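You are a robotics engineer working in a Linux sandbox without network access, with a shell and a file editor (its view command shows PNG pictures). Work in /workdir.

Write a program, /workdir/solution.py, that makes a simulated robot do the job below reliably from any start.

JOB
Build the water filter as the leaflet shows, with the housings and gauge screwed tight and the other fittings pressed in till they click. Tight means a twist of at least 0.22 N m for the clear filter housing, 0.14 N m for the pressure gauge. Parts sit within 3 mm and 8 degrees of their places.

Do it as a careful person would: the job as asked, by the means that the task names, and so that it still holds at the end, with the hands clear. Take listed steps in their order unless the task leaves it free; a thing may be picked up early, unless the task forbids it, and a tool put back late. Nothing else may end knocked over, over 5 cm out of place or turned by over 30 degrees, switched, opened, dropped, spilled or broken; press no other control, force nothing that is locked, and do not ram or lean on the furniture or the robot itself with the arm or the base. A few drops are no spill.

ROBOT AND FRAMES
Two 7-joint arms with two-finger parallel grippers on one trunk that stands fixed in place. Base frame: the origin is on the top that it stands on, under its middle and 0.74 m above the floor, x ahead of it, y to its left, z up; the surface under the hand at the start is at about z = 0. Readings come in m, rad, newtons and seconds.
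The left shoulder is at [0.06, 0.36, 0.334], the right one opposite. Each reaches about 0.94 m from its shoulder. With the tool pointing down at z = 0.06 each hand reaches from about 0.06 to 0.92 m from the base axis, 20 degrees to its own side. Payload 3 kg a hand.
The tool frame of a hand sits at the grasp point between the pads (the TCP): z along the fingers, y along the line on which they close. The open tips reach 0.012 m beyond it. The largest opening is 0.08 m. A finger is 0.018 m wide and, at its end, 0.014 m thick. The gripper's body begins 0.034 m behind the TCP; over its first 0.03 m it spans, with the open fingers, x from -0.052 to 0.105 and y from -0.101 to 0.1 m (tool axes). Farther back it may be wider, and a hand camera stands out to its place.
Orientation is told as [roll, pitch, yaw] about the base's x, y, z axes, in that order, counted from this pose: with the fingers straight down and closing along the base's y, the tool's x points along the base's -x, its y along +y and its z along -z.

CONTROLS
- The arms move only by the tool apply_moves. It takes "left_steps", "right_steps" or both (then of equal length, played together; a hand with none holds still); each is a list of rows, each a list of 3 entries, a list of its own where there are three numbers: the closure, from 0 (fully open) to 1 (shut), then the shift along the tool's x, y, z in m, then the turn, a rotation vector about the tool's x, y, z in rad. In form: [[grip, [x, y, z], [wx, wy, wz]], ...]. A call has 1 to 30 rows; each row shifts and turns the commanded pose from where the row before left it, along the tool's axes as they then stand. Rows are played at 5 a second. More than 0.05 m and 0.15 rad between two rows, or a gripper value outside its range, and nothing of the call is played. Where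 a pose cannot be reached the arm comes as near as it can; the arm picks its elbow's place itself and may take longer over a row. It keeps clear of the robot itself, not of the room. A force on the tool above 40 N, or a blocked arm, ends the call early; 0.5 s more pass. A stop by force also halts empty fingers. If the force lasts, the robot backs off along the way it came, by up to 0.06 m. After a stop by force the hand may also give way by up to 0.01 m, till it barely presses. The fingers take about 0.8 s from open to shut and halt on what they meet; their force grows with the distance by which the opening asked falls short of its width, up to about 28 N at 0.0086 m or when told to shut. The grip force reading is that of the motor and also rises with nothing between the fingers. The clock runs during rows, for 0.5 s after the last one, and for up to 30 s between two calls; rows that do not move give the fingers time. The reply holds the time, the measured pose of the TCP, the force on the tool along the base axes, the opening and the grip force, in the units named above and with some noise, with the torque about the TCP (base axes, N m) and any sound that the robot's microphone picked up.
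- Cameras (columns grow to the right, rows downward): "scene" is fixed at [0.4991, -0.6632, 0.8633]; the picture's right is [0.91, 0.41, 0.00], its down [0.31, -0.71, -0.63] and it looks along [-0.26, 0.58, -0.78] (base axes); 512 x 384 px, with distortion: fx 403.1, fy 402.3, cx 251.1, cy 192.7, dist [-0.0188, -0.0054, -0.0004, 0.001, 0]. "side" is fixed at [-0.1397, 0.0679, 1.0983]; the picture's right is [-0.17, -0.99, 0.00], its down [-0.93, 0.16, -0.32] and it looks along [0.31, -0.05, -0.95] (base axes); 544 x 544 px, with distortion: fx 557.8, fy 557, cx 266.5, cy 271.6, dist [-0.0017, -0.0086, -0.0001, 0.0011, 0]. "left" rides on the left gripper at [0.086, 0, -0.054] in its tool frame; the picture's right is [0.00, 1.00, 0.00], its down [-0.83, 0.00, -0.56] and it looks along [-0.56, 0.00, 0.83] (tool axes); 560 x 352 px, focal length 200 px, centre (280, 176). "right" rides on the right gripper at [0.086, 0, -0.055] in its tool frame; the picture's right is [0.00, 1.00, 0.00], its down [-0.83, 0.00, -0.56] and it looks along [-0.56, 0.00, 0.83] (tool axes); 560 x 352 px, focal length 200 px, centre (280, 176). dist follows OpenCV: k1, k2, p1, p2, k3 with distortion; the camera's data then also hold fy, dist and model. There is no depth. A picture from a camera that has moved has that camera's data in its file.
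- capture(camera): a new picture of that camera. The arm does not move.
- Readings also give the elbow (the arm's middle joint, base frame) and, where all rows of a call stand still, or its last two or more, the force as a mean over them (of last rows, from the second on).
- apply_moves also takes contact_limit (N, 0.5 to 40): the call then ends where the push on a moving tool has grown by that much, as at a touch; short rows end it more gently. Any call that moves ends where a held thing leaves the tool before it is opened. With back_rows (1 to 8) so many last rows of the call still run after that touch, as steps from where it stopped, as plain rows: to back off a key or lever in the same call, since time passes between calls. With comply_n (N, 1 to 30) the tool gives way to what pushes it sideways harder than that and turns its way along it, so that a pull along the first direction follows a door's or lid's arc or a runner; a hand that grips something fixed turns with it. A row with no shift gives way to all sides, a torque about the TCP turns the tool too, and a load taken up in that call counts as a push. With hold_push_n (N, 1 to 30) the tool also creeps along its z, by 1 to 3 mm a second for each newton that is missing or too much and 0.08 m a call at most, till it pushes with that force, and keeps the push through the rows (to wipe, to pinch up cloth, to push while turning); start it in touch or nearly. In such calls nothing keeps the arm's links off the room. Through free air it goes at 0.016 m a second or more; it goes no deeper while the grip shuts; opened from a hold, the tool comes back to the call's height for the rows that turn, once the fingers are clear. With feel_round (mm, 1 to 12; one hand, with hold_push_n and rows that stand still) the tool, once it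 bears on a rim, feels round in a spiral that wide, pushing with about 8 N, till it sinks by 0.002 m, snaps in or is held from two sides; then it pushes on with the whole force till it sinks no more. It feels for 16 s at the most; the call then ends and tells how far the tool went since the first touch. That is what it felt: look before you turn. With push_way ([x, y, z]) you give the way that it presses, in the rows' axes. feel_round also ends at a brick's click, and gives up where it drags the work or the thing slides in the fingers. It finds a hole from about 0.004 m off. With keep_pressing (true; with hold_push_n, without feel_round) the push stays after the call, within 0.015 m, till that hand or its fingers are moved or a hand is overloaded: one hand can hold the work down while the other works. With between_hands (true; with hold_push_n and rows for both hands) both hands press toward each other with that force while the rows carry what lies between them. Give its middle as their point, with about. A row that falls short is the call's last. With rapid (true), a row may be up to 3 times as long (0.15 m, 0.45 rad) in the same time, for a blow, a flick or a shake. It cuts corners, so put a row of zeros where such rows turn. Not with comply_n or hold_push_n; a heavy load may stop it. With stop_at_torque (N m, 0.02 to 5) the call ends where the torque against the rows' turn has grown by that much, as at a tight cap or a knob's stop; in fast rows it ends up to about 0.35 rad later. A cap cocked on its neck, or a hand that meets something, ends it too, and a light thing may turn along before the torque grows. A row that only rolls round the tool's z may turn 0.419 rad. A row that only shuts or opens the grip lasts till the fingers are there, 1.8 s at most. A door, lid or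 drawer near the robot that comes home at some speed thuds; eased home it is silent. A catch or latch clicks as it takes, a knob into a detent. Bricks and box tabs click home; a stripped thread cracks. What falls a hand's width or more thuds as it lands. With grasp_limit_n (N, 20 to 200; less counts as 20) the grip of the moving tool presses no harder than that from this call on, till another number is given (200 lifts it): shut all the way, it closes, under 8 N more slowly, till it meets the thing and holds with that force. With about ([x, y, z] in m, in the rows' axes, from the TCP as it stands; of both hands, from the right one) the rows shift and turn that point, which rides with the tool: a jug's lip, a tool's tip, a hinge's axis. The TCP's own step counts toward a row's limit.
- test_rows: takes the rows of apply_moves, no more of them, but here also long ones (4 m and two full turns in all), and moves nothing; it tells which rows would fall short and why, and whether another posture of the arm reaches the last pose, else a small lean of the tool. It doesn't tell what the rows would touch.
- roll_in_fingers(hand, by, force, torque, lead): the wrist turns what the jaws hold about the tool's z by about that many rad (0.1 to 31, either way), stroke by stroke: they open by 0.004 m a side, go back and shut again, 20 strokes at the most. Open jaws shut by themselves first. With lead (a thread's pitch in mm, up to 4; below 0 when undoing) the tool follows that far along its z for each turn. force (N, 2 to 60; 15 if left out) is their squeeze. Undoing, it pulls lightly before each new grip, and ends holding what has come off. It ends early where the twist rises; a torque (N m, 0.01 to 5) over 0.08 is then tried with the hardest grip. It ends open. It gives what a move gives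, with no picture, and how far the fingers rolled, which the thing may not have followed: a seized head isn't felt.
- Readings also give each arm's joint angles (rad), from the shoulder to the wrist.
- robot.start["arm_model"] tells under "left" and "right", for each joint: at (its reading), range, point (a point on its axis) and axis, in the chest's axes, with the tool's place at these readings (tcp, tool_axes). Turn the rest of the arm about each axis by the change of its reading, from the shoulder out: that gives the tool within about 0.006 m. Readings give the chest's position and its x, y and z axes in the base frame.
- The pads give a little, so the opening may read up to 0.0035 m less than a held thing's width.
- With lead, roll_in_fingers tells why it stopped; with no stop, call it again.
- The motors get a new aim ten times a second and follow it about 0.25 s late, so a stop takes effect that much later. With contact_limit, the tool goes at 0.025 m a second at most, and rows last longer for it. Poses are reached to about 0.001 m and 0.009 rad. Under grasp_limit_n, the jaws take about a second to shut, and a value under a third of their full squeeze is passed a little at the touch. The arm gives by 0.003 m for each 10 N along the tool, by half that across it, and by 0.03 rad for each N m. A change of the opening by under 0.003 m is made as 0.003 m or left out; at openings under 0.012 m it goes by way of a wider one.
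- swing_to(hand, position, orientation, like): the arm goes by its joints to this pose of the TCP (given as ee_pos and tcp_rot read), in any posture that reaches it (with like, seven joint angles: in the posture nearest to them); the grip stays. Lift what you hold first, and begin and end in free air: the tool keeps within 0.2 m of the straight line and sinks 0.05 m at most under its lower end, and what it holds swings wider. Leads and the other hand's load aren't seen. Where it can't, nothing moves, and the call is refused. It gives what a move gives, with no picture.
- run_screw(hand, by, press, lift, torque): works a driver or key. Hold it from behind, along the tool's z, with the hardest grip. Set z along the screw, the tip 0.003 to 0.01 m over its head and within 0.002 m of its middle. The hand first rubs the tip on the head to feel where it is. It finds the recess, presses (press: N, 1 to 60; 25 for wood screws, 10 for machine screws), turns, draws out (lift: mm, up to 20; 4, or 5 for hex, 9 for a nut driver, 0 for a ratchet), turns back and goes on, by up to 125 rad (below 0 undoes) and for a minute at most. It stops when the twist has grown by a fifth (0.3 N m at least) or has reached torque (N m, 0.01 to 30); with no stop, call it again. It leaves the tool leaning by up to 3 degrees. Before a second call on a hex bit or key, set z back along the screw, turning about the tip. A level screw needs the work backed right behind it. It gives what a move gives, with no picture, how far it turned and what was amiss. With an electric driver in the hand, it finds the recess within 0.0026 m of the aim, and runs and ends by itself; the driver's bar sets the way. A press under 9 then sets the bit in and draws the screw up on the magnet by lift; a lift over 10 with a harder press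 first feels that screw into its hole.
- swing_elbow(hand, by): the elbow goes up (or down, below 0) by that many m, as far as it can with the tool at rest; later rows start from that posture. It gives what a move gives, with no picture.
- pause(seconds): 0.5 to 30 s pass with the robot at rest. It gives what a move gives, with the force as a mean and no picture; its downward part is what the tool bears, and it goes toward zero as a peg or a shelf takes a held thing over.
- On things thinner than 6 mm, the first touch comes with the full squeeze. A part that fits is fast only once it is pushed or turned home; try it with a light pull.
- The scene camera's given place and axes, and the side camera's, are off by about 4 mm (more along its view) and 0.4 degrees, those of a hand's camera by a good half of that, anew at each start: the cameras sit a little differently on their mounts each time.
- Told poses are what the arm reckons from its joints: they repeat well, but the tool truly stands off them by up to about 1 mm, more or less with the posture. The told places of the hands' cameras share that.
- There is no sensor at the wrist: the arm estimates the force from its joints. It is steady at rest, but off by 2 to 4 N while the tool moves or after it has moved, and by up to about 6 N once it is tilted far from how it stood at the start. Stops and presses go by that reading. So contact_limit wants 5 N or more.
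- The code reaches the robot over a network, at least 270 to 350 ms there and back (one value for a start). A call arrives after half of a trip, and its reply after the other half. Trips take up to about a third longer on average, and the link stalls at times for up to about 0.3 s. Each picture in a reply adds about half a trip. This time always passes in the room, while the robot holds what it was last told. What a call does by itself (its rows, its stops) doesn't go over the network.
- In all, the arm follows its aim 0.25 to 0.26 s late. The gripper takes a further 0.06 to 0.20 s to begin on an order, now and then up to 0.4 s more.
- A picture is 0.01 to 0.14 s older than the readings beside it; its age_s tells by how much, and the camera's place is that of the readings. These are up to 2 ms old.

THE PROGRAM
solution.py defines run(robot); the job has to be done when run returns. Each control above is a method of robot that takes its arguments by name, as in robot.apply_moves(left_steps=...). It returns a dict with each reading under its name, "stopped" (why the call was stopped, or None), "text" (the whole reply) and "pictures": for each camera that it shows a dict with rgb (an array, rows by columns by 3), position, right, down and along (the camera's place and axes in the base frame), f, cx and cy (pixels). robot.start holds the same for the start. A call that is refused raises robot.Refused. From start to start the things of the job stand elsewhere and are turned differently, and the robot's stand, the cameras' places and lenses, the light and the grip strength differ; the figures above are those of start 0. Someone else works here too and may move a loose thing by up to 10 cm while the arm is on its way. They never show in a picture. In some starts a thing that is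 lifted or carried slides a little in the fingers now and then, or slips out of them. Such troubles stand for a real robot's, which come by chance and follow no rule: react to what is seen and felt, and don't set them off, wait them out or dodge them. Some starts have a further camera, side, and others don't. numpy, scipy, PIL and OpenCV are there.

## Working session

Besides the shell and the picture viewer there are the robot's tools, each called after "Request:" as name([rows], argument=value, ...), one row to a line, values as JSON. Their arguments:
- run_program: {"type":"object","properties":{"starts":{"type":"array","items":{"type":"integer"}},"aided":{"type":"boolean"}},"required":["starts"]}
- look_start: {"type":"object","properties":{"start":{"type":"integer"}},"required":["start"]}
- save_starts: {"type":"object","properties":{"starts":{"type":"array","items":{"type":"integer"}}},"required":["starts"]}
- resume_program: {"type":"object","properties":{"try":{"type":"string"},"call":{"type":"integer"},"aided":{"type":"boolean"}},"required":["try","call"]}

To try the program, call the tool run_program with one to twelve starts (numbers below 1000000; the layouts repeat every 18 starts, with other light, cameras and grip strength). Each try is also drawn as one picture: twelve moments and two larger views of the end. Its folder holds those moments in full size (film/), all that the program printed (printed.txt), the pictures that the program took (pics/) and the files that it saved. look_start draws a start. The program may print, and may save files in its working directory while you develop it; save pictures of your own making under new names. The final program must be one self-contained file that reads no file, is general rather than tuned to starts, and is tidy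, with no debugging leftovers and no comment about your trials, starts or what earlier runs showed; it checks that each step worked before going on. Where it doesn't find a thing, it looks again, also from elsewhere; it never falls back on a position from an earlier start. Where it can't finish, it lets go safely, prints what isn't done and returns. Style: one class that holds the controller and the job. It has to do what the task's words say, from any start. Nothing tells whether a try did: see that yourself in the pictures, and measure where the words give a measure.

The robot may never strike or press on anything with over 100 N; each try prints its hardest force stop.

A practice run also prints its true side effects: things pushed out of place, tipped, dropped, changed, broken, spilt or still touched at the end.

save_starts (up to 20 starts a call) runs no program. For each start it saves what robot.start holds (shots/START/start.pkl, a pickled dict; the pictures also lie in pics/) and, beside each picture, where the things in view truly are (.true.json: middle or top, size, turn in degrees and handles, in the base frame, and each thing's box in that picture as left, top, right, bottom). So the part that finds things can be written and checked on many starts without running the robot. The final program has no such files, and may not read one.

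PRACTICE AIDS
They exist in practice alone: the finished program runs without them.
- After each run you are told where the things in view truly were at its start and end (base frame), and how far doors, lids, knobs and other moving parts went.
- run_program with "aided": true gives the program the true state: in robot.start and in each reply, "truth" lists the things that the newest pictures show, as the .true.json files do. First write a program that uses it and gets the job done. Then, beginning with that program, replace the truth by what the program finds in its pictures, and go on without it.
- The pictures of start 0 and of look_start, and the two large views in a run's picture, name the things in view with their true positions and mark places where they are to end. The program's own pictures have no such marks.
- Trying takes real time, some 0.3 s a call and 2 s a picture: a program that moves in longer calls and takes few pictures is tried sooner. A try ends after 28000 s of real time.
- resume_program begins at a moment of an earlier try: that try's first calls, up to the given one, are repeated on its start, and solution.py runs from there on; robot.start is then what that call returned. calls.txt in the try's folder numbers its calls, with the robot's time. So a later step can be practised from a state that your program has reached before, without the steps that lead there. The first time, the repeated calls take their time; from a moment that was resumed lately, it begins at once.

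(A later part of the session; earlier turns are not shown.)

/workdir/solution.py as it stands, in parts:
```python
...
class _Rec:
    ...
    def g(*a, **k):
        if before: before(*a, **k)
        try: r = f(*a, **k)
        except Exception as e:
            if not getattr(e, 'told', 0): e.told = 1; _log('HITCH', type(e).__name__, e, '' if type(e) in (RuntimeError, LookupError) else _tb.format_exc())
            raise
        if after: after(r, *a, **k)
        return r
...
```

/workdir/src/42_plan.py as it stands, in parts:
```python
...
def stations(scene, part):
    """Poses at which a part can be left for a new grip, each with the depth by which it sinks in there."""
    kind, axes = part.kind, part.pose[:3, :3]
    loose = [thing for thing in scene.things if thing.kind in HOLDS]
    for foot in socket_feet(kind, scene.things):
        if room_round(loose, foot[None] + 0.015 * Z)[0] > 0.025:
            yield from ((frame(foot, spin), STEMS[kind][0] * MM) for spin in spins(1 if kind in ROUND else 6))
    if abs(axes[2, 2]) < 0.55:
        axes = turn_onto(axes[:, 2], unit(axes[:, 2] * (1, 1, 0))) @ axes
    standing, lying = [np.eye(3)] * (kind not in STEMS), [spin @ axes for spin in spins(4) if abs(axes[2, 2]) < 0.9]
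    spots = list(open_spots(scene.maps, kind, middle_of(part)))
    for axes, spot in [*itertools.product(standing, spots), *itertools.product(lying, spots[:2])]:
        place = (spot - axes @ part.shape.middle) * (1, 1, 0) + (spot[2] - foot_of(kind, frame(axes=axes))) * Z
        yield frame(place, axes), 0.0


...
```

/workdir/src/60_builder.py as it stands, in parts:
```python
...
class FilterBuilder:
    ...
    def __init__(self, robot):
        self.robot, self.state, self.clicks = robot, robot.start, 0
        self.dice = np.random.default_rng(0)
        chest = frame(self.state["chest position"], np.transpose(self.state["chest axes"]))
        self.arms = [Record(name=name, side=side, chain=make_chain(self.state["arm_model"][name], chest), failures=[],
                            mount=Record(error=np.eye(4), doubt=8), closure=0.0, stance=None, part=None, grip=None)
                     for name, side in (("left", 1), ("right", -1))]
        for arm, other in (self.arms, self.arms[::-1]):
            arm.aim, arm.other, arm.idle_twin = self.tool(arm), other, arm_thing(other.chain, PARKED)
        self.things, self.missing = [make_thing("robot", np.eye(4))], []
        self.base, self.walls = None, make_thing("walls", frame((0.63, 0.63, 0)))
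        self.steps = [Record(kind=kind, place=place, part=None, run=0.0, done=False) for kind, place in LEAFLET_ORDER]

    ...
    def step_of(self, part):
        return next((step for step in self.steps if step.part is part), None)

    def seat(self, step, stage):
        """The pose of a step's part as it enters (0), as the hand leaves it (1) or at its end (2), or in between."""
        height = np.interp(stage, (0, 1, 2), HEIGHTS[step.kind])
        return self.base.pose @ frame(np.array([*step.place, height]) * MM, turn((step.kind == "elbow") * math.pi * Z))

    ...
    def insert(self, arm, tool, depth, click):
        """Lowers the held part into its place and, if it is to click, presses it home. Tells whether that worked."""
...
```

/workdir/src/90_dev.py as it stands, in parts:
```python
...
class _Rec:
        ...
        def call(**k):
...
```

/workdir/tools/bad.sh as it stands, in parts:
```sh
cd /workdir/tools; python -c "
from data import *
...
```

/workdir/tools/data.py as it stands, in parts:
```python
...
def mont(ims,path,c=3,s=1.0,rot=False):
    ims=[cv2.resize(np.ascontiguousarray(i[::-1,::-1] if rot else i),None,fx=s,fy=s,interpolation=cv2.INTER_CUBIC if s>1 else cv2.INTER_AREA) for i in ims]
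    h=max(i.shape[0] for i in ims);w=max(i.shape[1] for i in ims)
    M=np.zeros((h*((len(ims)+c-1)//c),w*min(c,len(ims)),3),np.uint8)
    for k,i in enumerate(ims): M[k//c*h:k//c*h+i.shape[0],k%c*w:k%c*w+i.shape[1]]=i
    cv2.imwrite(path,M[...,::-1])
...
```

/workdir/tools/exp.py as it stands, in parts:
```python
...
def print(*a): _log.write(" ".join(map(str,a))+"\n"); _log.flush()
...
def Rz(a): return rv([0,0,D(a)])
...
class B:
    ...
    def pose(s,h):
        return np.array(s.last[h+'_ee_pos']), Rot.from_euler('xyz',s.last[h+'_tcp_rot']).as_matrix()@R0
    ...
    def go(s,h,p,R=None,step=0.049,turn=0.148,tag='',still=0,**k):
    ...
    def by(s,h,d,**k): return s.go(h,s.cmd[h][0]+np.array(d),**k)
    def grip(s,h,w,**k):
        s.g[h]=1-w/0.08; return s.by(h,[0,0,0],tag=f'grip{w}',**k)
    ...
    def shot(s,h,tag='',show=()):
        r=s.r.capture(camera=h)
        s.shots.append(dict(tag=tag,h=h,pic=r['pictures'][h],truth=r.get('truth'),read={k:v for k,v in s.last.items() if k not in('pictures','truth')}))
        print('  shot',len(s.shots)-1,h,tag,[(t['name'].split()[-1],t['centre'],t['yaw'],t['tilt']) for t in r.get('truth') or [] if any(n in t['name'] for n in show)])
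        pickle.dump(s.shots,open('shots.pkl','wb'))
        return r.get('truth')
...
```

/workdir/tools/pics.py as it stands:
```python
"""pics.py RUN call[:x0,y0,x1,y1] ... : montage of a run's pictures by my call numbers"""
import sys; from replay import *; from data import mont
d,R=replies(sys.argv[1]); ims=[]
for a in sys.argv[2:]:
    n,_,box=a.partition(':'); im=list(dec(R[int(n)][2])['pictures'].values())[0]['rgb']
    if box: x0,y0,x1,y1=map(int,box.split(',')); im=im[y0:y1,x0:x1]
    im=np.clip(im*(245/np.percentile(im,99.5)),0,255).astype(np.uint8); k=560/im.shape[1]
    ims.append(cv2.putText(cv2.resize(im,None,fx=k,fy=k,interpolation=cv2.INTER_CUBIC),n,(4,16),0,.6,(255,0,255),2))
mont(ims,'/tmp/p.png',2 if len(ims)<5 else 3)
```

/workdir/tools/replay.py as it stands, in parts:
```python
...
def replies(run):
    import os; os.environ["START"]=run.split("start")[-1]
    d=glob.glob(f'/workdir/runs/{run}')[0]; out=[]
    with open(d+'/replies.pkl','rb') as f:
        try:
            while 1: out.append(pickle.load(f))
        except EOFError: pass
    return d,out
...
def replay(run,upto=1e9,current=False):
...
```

```bash
cd /workdir/tools && export OMP_NUM_THREADS=1 && cat > /tmp/a.py <<'E'
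import sys; sys.path.insert(0,'/workdir/tools')
from replay import *
import pickle
for n in (102,117):
    G=replay('014_start1',n); b=G['_D'].b
    for t in b.things:
        if t.kind=='ring' and not b.step_of(t): print(n,G['middle_of'](t)*1000,t.pose[:3,2]*100)
    print(b.seat(b.steps[2],2)[:3,3]*1000)
pickle.dump(dict(mounts=[a.mount.error for a in b.arms],things=[(t.kind,t.pose) for t in b.things],walls=b.walls.pose),open('/tmp/world1.pkl','wb'))
E
python /tmp/a.py; python pics.py 014_start1 108:180,150,290,240 111 114 117; grep -E "^ *1(09|1.) " ../runs/014_start1/log.txt | cut -c1-100 | grep -v "fit "
```

```text
102 [412.1 123.2  44.7] [25.9 16.1 95.2]
[414.4 121.9  33.9]
Not done: ring (there is no way to get the ring to its place).
117 [412.7 122.1  46.5] [-35.5  -7.5  93.2]
[414.3 122.   34. ]
  11   18.6   . l 4  [346.3 340.2 244.7] e[-0.3 0.2 -0.9] [0.0 2.6 4.0] F [-1.6, -2.2, 1.0] Mz -0.17
 109  165.8   . r 1  [378.6 99.9 110.7] e[-0.2 0.2 -0.1] [0.0 0.0 0.8] F [1.1, 0.0, -0.6] Mz 0.06 op
 109  165.8   way c1.0 [171, 208]
 110  167.1   . r 2  [378.8 99.7 170.6] e[-0.0 -0.0 -0.2] [0.0 0.0 0.8] F [0.1, 0.6, -2.3] Mz 0.08 o
 111  168.3   . r swing  [449.6 60.6 208.2] e[70.8 -39.1 37.5] [-1.7 -1.0 -30.6] F [-0.7, 0.2, -0.1]
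 112  170.1   . r 1  [449.1 60.4 207.8] e[-0.3 -0.2 -0.4] [-2.6 -1.5 1.8] F [-0.7, -1.1, 0.0] Mz 0.0
 113  170.1   . capture right
 113  170.1   way c1.4 [208, 222]
 114  172.9   . r swing  [362.5 208.1 221.6] e[-86.9 147.5 13.4] [-111.1 -412.7 1553.3] F [0.0, -0.7
 115  172.9   . capture right
 115  172.9   way c2.6 [222, 208]
 116  177.5   . r swing  [292.5 110.7 207.8] e[-70.1 -97.2 -13.8] [368.2 367.4 -2578.9] F [0.2, 0.8,
 117  177.5   . capture right
 117  177.5   search ring s0.90 f0.67 [412.7 122.1 44.7] err[0.7 0.1 -1.3] tilt 21.3/20
 117  177.5 HITCH LookupError there is no way to get the ring to its place 
 117  177.5   way c1.8 [208, 462]
 118  181.9   . r swing  [446.0 -459.0 461.7] e[153.7 -569.6 253.7] [64.5 -139.4 -1294.4] F [1.2, 1.
 118  181.9 END 2 cpu13 real257Traceback (most recent call last):
  File "/workdir/tools/pics.py", line 5, in <module>
    n,_,box=a.partition(':'); im=list(dec(R[int(n)][2])['pictures'].values())[0]['rgb']
                                 ~~~~~~~~~~~~~~~~~~~~~~~~~~~~~~~~~~~~~~~~~~~~^^^
IndexError: list index out of range
```

```bash
cd /workdir/tools && export OMP_NUM_THREADS=1 && cat > crop.py <<'E'
"""crop.py RUN x,y,z(mm) size_mm call... : crops round a 3-D point"""
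import sys; from replay import *; from data import mont
d,R=replies(sys.argv[1]); P=np.array(eval(sys.argv[2]))/1000; S=float(sys.argv[3])/1000; ims=[]
for n in sys.argv[4:]:
    p=list(dec(R[int(n)][2])['pictures'].values())[0]; v=P-np.array(p['position']); z=v@p['along']
    u,w=p['cx']+p['f']*(v@p['right'])/z,p['cy']+p['f']*(v@p['down'])/z; k=360/(S*p['f']/z)
    im=cv2.warpAffine(p['rgb'],np.array([[k,0,180-k*u],[0,k,180-k*w]]),(360,360),flags=cv2.INTER_CUBIC)
    im=np.clip(im*(245/np.percentile(im,99.5)),0,255).astype(np.uint8); ims.append(cv2.putText(im,n,(4,16),0,.6,(255,0,255),2))
mont(ims,'/tmp/p.png',min(len(ims),4 if len(ims)>6 or len(ims)==4 else 3))
E
python crop.py 014_start1 413,122,45 90 96 102 108 113 115 117
```

```text
(no output)
```

View /tmp/p.png

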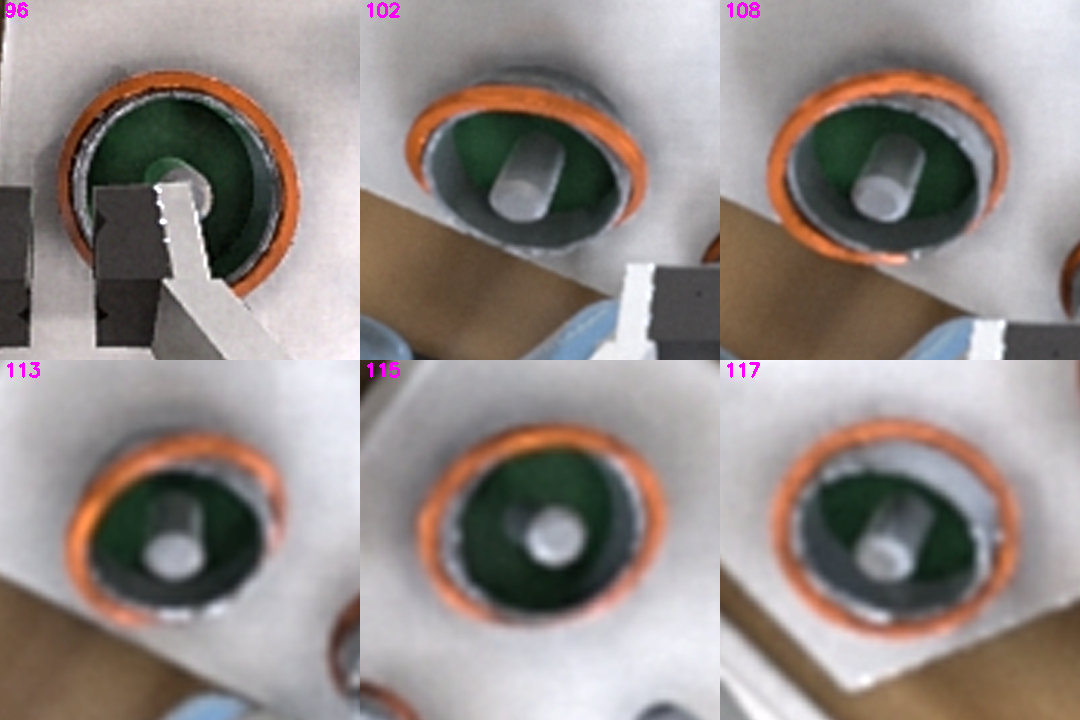

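```bash
cd /workdir && grep -h "fit track base" runs/014_start1/log.txt | sed -E 's/ +/ /g' | awk '{print $1,$6,$7,$14,$15,$16,$20}' | tr '\n' ';'; cat > /tmp/e.py <<'E'
def run(robot):
    b=B(robot); h='right'; c=np.array([0.4128,0.122,0])
    for heading in (102,12):
        R=b.cmd[h][1]; now=math.degrees(math.atan2(R[1,1],R[0,1])); d=(heading-now+90)%180-90
        b.g[h]=1-0.0516/0.08; b.go(h,c+[0,0,0.08],Rz(d)@R); b.shot(h,'',('ring','base'))
        b.go(h,c+[0,0,0.049],step=0.003,contact_limit=15); b.shot(h,'',('ring',))
        b.go(h,c+[0,0,0.1]); t=b.shot(h,'',('ring','base'))
        if all(x['centre'][2]<0.039 for x in t if 'ring' in x['name']): break
E
cat tools/exp.py /tmp/e.py > solution.py
```

```text
41 s1.07 f0.76 err[0.7 0.7 -0.9] -3.9/-4.0;43 s0.98 f0.81 err[0.7 1.1 -0.9] -3.9/-4.0;48 s1.16 f0.83 err[0.8 1.0 -0.9] -3.9/-4.0;62 s1.06 f0.74 err[0.3 0.1 -0.9] -3.9/-4.0;64 s1.09 f0.76 err[0.6 0.0 -1.1] -3.9/-4.0;69 s1.13 f0.79 err[0.5 0.2 -1.0] -3.9/-4.0;83 s1.05 f0.77 err[0.6 0.7 -1.0] -3.8/-4.0;85 s1.07 f0.78 err[0.9 1.0 -0.8] -3.9/-4.0;88 s0.95 f0.78 err[-0.6 1.2 -0.9] -3.9/-4.0;90 s1.03 f0.80 err[-0.5 1.3 -1.0] -3.8/-4.0;96 s1.12 f0.83 err[-0.7 1.1 -0.9] -3.9/-4.0;102 s0.82 f0.74 err[2.0 -0.4 -1.1] -3.8/-4.0;108 s0.87 f0.74 err[1.9 -0.2 -1.0] -3.8/-4.0;
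```

Request:
resume_program(try="014_start1", call=108, aided=true)

```text
start 1: the program ran to its end; ended at 181 s after 12 calls; force stops 0; side effects: none; picture: runs/015_start1/film.png
truly, at the start (base frame, m): filter base middle [0.325, 0.104, 0.029], turned -4.0 degrees; orange sealing ring middle [0.275, 0.515, 0.017], turned -94.0 degrees; cream sediment filter middle [0.483, -0.013, 0.02], turned -11.0 degrees; orange sealing ring middle [0.269, 0.431, 0.017], turned -94.0 degrees; black carbon filter middle [0.396, -0.26, 0.054], turned 72.0 degrees; orange sealing ring middle [0.263, 0.347, 0.017], turned -94.0 degrees; green mineral filter middle [0.253, -0.287, 0.054], turned -46.0 degrees; clear filter housing middle [0.44, 0.505, 0.064], turned -94.0 degrees; clear filter housing middle [0.353, 0.226, 0.039], turned 151.0 degrees; clear filter housing middle [0.443, 0.297, 0.064], turned -121.0 degrees; white inlet elbow middle [0.383, 0.534, 0.016], turned 30.0 degrees; pressure gauge middle [0.263, -0.181, 0.025], turned -85.0 degrees; red flush stopper middle [0.367, 0.411, 0.021], turned -142.0 degrees; blue flow knob middle [0.278, -0.064, 0.019], turned 44.0 degrees; steel filter spout middle [0.456, -0.276, 0.089], turned -96.0 degrees; grey parts board middle [0.354, 0.425, 0.011], turned -94.0 degrees
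truly, at the end (base frame, m): filter base middle [0.325, 0.104, 0.029], turned -4.0 degrees; orange sealing ring middle [0.241, 0.134, 0.036], turned 163.0 degrees; cream sediment filter middle [0.483, -0.013, 0.02], turned -11.0 degrees; orange sealing ring middle [0.411, 0.122, 0.047], turned 12.0 degrees; black carbon filter middle [0.396, -0.26, 0.054], turned 72.0 degrees; orange sealing ring middle [0.327, 0.128, 0.036], turned -46.0 degrees; green mineral filter middle [0.253, -0.287, 0.054], turned -46.0 degrees; clear filter housing middle [0.44, 0.505, 0.064], turned -94.0 degrees; clear filter housing middle [0.353, 0.225, 0.039], turned 151.0 degrees; clear filter housing middle [0.443, 0.297, 0.064], turned -121.0 degrees; white inlet elbow middle [0.383, 0.534, 0.016], turned 30.0 degrees; pressure gauge middle [0.263, -0.181, 0.025], turned -85.0 degrees; red flush stopper middle [0.367, 0.411, 0.021], turned -142.0 degrees; blue flow knob middle [0.278, -0.064, 0.019], turned 44.0 degrees; steel filter spout middle [0.456, -0.276, 0.089], turned -96.0 degrees; water filter leaflet middle [0.614, 0.182, 0.133], turned -93.0 degrees
```

```bash
cd /workdir && cut -c1-230 runs/015*/log.txt
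```

```text
 167.0 r  pos [412.6 122.1  80.4] err [-0.2  0.1  0.4] [0.001 0.003 0.007] F [-0.8, -0.1, -2.6] M [0.14, -0.14, 0.04] op 0.0517 0.0
  shot 0 right  [('base', [0.325, 0.104, 0.029], -4.0, 0), ('ring', [0.241, 0.134, 0.036], 163.0, 0), ('ring', [0.412, 0.122, 0.046], 10.0, 20), ('ring', [0.327, 0.128, 0.036], -46.0, 0)]
 170.2 r  pos [413.9 123.6  64. ] err [ 1.1  1.6 15. ] [-0.001 -0.005  0.002] F [0.1, -0.8, 2.5] M [0.13, -0.05, 0.08] op 0.0517 0.0 stopped in row 10 (right hand): the force on the tool changed by as much as was asked; the comman
  shot 1 right  [('ring', [0.241, 0.134, 0.036], 163.0, 0), ('ring', [0.412, 0.122, 0.046], 10.0, 19), ('ring', [0.327, 0.128, 0.036], -46.0, 0)]
 171.9 r  pos [411.9 120.4  99.8] err [-0.9 -1.6 -0.2] [0.003 0.006 0.001] F [0.1, 0.7, -0.2] M [0.0, -0.11, -0.01] op 0.0517 0.1
  shot 2 right  [('base', [0.325, 0.104, 0.029], -4.0, 0), ('ring', [0.241, 0.134, 0.036], 163.0, 0), ('ring', [0.412, 0.122, 0.046], 10.0, 19), ('ring', [0.327, 0.128, 0.036], -46.0, 0)]
 175.4 r  pos [412.  121.2  80. ] err [-0.8 -0.8  0. ] [-0.001 -0.001  0.002] F [-0.2, -0.4, -1.6] M [0.24, -0.08, 0.01] op 0.0517 0.0
  shot 3 right  [('base', [0.325, 0.104, 0.029], -4.0, 0), ('ring', [0.241, 0.134, 0.036], 163.0, 0), ('ring', [0.412, 0.122, 0.046], 10.0, 19), ('ring', [0.327, 0.128, 0.036], -46.0, 0)]
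 178.9 r  pos [413.1 121.9  51.2] err [ 0.3 -0.1  2.2] [-0.002  0.005  0.003] F [3.0, -1.7, 6.7] M [0.04, 0.01, 0.1] op 0.0517 0.1
  shot 4 right  [('ring', [0.241, 0.134, 0.036], 163.0, 0), ('ring', [0.411, 0.122, 0.046], 11.0, 21), ('ring', [0.327, 0.128, 0.036], -46.0, 0)]
 180.7 r  pos [412.2 120.7  99.7] err [-0.6 -1.3 -0.3] [-0.002  0.005  0.003] F [0.6, 0.8, -1.9] M [0.03, 0.04, -0.02] op 0.0517 0.1
  shot 5 right  [('base', [0.325, 0.104, 0.029], -4.0, 0), ('ring', [0.241, 0.134, 0.036], 163.0, 0), ('ring', [0.411, 0.122, 0.047], 12.0, 22), ('ring', [0.327, 0.128, 0.036], -46.0, 0)]
```

```bash
cd /workdir && cat > /tmp/e.py <<'E'
def run(robot):
    b=B(robot); h='right'; c=np.array([0.4136,0.1217,0]); u=Rz(12)[:,0]
    R=b.cmd[h][1]; now=math.degrees(math.atan2(R[1,1],R[0,1])); d=(12-now+90)%180-90
    b.g[h]=1-0.02/0.08; b.go(h,c+0.030*u+[0,0,0.075],Rz(d)@R)
    b.by(h,[0,0,-0.02],step=0.002,contact_limit=7); b.shot(h,'',('ring',))
    b.by(h,[0,0,0.001])
    for k in range(4):
        b.by(h,0.002*u,step=0.001); b.shot(h,'',('ring','base'))
    b.by(h,[0,0,0.015]); b.shot(h,'',('ring','base'))
    c=np.array([0.3278,0.1277,0])
    for op in (0.046,0.048,0.050):
        b.g[h]=1-op/0.08+0.1; b.go(h,c+[0,0,0.07]); b.grip(h,op); b.go(h,c+[0,0,0.048],step=0.002,contact_limit=7)
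    b.go(h,c+[0,0,0.07])
E
cat tools/exp.py /tmp/e.py > solution.py
```

```text
(no output)
```

Request:
resume_program(try="014_start1", call=108, aided=true)

```text
start 1: the program ran to its end; ended at 195 s after 24 calls; force stops 0; side effects: none; picture: runs/016_start1/film.png
truly, at the start (base frame, m): filter base middle [0.325, 0.104, 0.029], turned -4.0 degrees; orange sealing ring middle [0.275, 0.515, 0.017], turned -94.0 degrees; cream sediment filter middle [0.483, -0.013, 0.02], turned -11.0 degrees; orange sealing ring middle [0.269, 0.431, 0.017], turned -94.0 degrees; black carbon filter middle [0.396, -0.26, 0.054], turned 72.0 degrees; orange sealing ring middle [0.263, 0.347, 0.017], turned -94.0 degrees; green mineral filter middle [0.253, -0.287, 0.054], turned -46.0 degrees; clear filter housing middle [0.44, 0.505, 0.064], turned -94.0 degrees; clear filter housing middle [0.353, 0.226, 0.039], turned 151.0 degrees; clear filter housing middle [0.443, 0.297, 0.064], turned -121.0 degrees; white inlet elbow middle [0.383, 0.534, 0.016], turned 30.0 degrees; pressure gauge middle [0.263, -0.181, 0.025], turned -85.0 degrees; red flush stopper middle [0.367, 0.411, 0.021], turned -142.0 degrees; blue flow knob middle [0.278, -0.064, 0.019], turned 44.0 degrees; steel filter spout middle [0.456, -0.276, 0.089], turned -96.0 degrees; grey parts board middle [0.354, 0.425, 0.011], turned -94.0 degrees
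truly, at the end (base frame, m): filter base middle [0.333, 0.106, 0.029], turned -4.0 degrees; orange sealing ring middle [0.249, 0.135, 0.036], turned 163.0 degrees; cream sediment filter middle [0.484, -0.013, 0.02], turned -13.0 degrees; orange sealing ring middle [0.419, 0.123, 0.046], turned 13.0 degrees; black carbon filter middle [0.396, -0.26, 0.054], turned 72.0 degrees; orange sealing ring middle [0.335, 0.129, 0.036], turned -46.0 degrees; green mineral filter middle [0.253, -0.287, 0.054], turned -46.0 degrees; clear filter housing middle [0.44, 0.505, 0.064], turned -94.0 degrees; clear filter housing middle [0.357, 0.226, 0.039], turned 155.0 degrees; clear filter housing middle [0.443, 0.297, 0.064], turned -121.0 degrees; white inlet elbow middle [0.383, 0.534, 0.016], turned 30.0 degrees; pressure gauge middle [0.263, -0.181, 0.025], turned -85.0 degrees; red flush stopper middle [0.367, 0.411, 0.021], turned -142.0 degrees; blue flow knob middle [0.278, -0.064, 0.019], turned 44.0 degrees; steel filter spout middle [0.456, -0.276, 0.089], turned -96.0 degrees; water filter leaflet middle [0.614, 0.182, 0.133], turned -93.0 degrees
```

```bash
cd /workdir && sed -E "s/\('ring', \[0.(241|327)[^)]*\),?//g; s/M \[[^]]*\]//; s/\(right hand.*//" runs/016*/log.txt | cut -c1-170
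```

```text
 165.8 r  pos [443.7 128.2  74.7] err [ 0.8  0.3 -0.3] [-0.003  0.001  0.007] F [0.2, -0.1, 0.0]  op 0.0201 0.1
 168.3 r  pos [443.2 128.   63.5] err [0.3 0.1 8.5] [-0.004 -0.001  0.001] F [-0.2, -0.2, 1.4]  op 0.0201 0.6 stopped in row 8 
  shot 0 right  [ ('ring', [0.412, 0.122, 0.046], 11.0, 17), ]
 169.8 r  pos [443.2 128.1  64. ] err [ 0.   0.1 -0.5] [ 0.002 -0.002  0.   ] F [-1.0, 0.5, 0.0]  op 0.0201 0.1
 171.0 r  pos [444.2 128.3  63.4] err [-1.  -0.1 -1.1] [ 0.002  0.002 -0.   ] F [-4.1, 0.6, -0.7]  op 0.0207 1.6
  shot 1 right  [('base', [0.325, 0.104, 0.029], -4.0, 0),  ('ring', [0.412, 0.122, 0.046], 11.0, 17), ]
 172.7 r  pos [444.7 128.4  63.4] err [-2.4 -0.4 -1.1] [0.    0.004 0.001] F [-7.4, -2.0, -0.5]  op 0.0214 3.7
  shot 2 right  [('base', [0.325, 0.104, 0.029], -4.0, 0),  ('ring', [0.412, 0.122, 0.046], 11.0, 17), ]
 174.4 r  pos [445.4 129.3  63.4] err [-3.7  0.1 -1.1] [-0.001  0.007 -0.001] F [-10.1, -4.1, 1.4]  op 0.0218 5.5
  shot 3 right  [('base', [0.325, 0.104, 0.029], -4.0, 0),  ('ring', [0.412, 0.123, 0.047], 12.0, 16), ]
 176.1 r  pos [445.9 129.6  63.4] err [-5.1 -0.1 -1.1] [-0.002  0.009  0.001] F [-12.4, -3.7, 2.4]  op 0.0221 6.3
  shot 4 right  [('base', [0.325, 0.104, 0.029], -4.0, 0),  ('ring', [0.412, 0.122, 0.047], 13.0, 15), ]
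 177.6 r  pos [447.8 129.5  75.1] err [-3.2 -0.2 -4.4] [-0.002  0.005 -0.001] F [-7.6, 0.3, -7.8]  op 0.0214 3.9
  shot 5 right  [('base', [0.333, 0.106, 0.029], -4.0, 0), ('ring', [0.249, 0.135, 0.036], 163.0, 0), ('ring', [0.417, 0.123, 0.054], 14.0, 30), ('ring', [0.335, 0.129, 0
 180.2 r  pos [329.1 127.7  69.5] err [ 1.3  0.  -0.5] [ 0.001 -0.003 -0.001] F [-0.2, 0.1, -0.6]  op 0.0384 0.1
 182.2 r grip0.046 pos [327.8 127.1  70.2] err [ 0.  -0.6  0.2] [ 0.001 -0.003 -0.001] F [0.7, -0.3, 0.3]  op 0.0462 0.0
 184.1 r  pos [328.1 127.5  63.1] err [ 0.3 -0.2 15.1] [ 0.001 -0.003 -0.001] F [0.7, 0.0, -0.4]  op 0.0462 0.1 stopped in row 5 
 185.6 r  pos [328.2 127.2  70.1] err [ 0.4 -0.5  0.1] [0.    0.    0.002] F [0.8, 0.2, -1.6]  op 0.0405 0.1
 186.8 r grip0.048 pos [328.1 127.2  70. ] err [ 0.3 -0.5  0. ] [0.    0.    0.002] F [0.9, 0.1, -1.8]  op 0.0483 0.0
 188.8 r  pos [328.7 127.9  63.1] err [ 0.9  0.2 15.1] [0.    0.    0.002] F [1.2, 1.0, -0.9]  op 0.0483 0.1 stopped in row 6 
 190.3 r  pos [327.1 126.8  69.8] err [-0.7 -0.9 -0.2] [0. 0. 0.] F [0.3, -0.5, -0.8]  op 0.0422 0.0
 191.6 r grip0.05 pos [327.1 126.8  69.7] err [-0.7 -0.9 -0.3] [0. 0. 0.] F [0.1, -0.4, -0.8]  op 0.0503 0.0
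 193.6 r  pos [327.6 127.2  63.1] err [-0.2 -0.5 15.1] [ 0.    -0.002  0.   ] F [1.6, 0.6, 0.5]  op 0.0503 0.0 stopped in row 6 
 194.7 r  pos [327.2 126.6  69.5] err [-0.6 -1.1 -0.5] [-0.     0.002 -0.   ] F [1.4, 0.5, -2.2]  op 0.0503 0.0
```

```bash
cd /workdir && cat > /tmp/e.py <<'E'
def run(robot):
    b=B(robot); h='right'; c=np.array([0.4136,0.1217,0]); u=Rz(12)[:,0]
    R=b.cmd[h][1]
    b.go(h,c+0.025*u+[0,0,0.075])
    b.by(h,[0,0,-0.02],step=0.002,contact_limit=7); b.shot(h,'',('ring',))
    b.by(h,[0,0,-0.003],step=0.001); b.shot(h,'',('ring',))
    for k in range(4):
        b.by(h,0.002*u+[0,0,-0.001],step=0.001); b.shot(h,'',('ring','base'))
    b.by(h,[0,0,0.025]); b.shot(h,'',('ring','base'))
E
cat tools/exp.py /tmp/e.py > solution.py
```

```text
(no output)
```

Request:
resume_program(try="014_start1", call=108, aided=true)

```text
start 1: the program ran to its end; ended at 180 s after 15 calls; force stops 0; side effects: none; picture: runs/017_start1/film.png
truly, at the start (base frame, m): filter base middle [0.325, 0.104, 0.029], turned -4.0 degrees; orange sealing ring middle [0.275, 0.515, 0.017], turned -94.0 degrees; cream sediment filter middle [0.483, -0.013, 0.02], turned -11.0 degrees; orange sealing ring middle [0.269, 0.431, 0.017], turned -94.0 degrees; black carbon filter middle [0.396, -0.26, 0.054], turned 72.0 degrees; orange sealing ring middle [0.263, 0.347, 0.017], turned -94.0 degrees; green mineral filter middle [0.253, -0.287, 0.054], turned -46.0 degrees; clear filter housing middle [0.44, 0.505, 0.064], turned -94.0 degrees; clear filter housing middle [0.353, 0.226, 0.039], turned 151.0 degrees; clear filter housing middle [0.443, 0.297, 0.064], turned -121.0 degrees; white inlet elbow middle [0.383, 0.534, 0.016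], turned 30.0 degrees; pressure gauge middle [0.263, -0.181, 0.025], turned -85.0 degrees; red flush stopper middle [0.367, 0.411, 0.021], turned -142.0 degrees; blue flow knob middle [0.278, -0.064, 0.019], turned 44.0 degrees; steel filter spout middle [0.456, -0.276, 0.089], turned -96.0 degrees; grey parts board middle [0.354, 0.425, 0.011], turned -94.0 degrees
truly, at the end (base frame, m): filter base middle [0.325, 0.105, 0.029], turned -4.0 degrees; orange sealing ring middle [0.241, 0.134, 0.036], turned 163.0 degrees; cream sediment filter middle [0.483, -0.013, 0.02], turned -11.0 degrees; orange sealing ring middle [0.413, 0.122, 0.036], turned 9.0 degrees; black carbon filter middle [0.396, -0.26, 0.054], turned 72.0 degrees; orange sealing ring middle [0.327, 0.128, 0.036], turned -46.0 degrees; green mineral filter middle [0.253, -0.287, 0.054], turned -46.0 degrees; clear filter housing middle [0.44, 0.505, 0.064], turned -94.0 degrees; clear filter housing middle [0.353, 0.226, 0.039], turned 151.0 degrees; clear filter housing middle [0.443, 0.297, 0.064], turned -121.0 degrees; white inlet elbow middle [0.383, 0.534, 0.016], turned 30.0 degrees; pressure gauge middle [0.263, -0.181, 0.025], turned -85.0 degrees; red flush stopper middle [0.367, 0.411, 0.021], turned -142.0 degrees; blue flow knob middle [0.278, -0.064, 0.019], turned 44.0 degrees; steel filter spout middle [0.456, -0.276, 0.089], turned -96.0 degrees; water filter leaflet middle [0.614, 0.182, 0.133], turned -93.0 degrees
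```

```bash
cd /workdir && sed -E "s/\('ring', \[0.(241|327)[^)]*\),?//g; s/M \[[^]]*\]//; s/\(right hand.*//" runs/017*/log.txt | cut -c1-170
```

```text
 165.6 r  pos [438.7 126.7  74.5] err [ 0.6 -0.2 -0.5] [-0.002  0.003  0.001] F [0.4, -0.2, -0.5]  op 0.0 20.9
 168.1 r  pos [438.7 126.7  63.6] err [ 0.6 -0.2  8.6] [0.    0.    0.001] F [0.9, 1.2, 0.6]  op 0.0 21.4 stopped in row 8 
  shot 0 right  [ ('ring', [0.413, 0.122, 0.036], 9.0, 0), ]
 170.0 r  pos [438.9 126.8  63.5] err [0.2 0.1 2.9] [0. 0. 0.] F [-0.9, -1.5, 6.4]  op 0.0 21.7
  shot 1 right  [ ('ring', [0.413, 0.122, 0.036], 9.0, 0), ]
 171.8 r  pos [439.5 127.3  63.3] err [-1.2  0.2  3.7] [-0.001  0.002  0.   ] F [-3.2, -1.9, 9.9]  op 0.0 21.3
  shot 2 right  [('base', [0.325, 0.104, 0.029], -4.0, 0),  ('ring', [0.413, 0.122, 0.036], 9.0, 0), ]
 173.7 r  pos [440.1 127.7  63.3] err [-2.5  0.2  4.7] [-0.     0.004  0.001] F [-8.9, -3.8, 13.1]  op 0.0 21.1
  shot 3 right  [('base', [0.325, 0.104, 0.029], -4.0, 0),  ('ring', [0.413, 0.122, 0.036], 9.0, 0), ]
 175.7 r  pos [440.8 128.1  63.2] err [-3.8  0.2  5.6] [-0.003  0.006  0.001] F [-12.0, -6.3, 16.9]  op 0.0 21.2
  shot 4 right  [('base', [0.325, 0.104, 0.029], -4.0, 0),  ('ring', [0.413, 0.122, 0.036], 9.0, 0), ]
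 177.6 r  pos [441.6 128.7  63. ] err [-4.9  0.3  6.4] [-0.003  0.009  0.005] F [-14.6, -6.6, 16.4]  op 0.0 21.2
  shot 5 right  [('base', [0.325, 0.105, 0.029], -4.0, 0),  ('ring', [0.413, 0.122, 0.036], 9.0, 0), ]
 179.2 r  pos [446.2 128.4  81.4] err [-0.3  0.  -0.2] [ 0.001 -0.002  0.001] F [1.0, 1.3, 1.0]  op 0.0 21.1
  shot 6 right  [('base', [0.325, 0.105, 0.029], -4.0, 0),  ('ring', [0.413, 0.122, 0.036], 9.0, 0), ]
```

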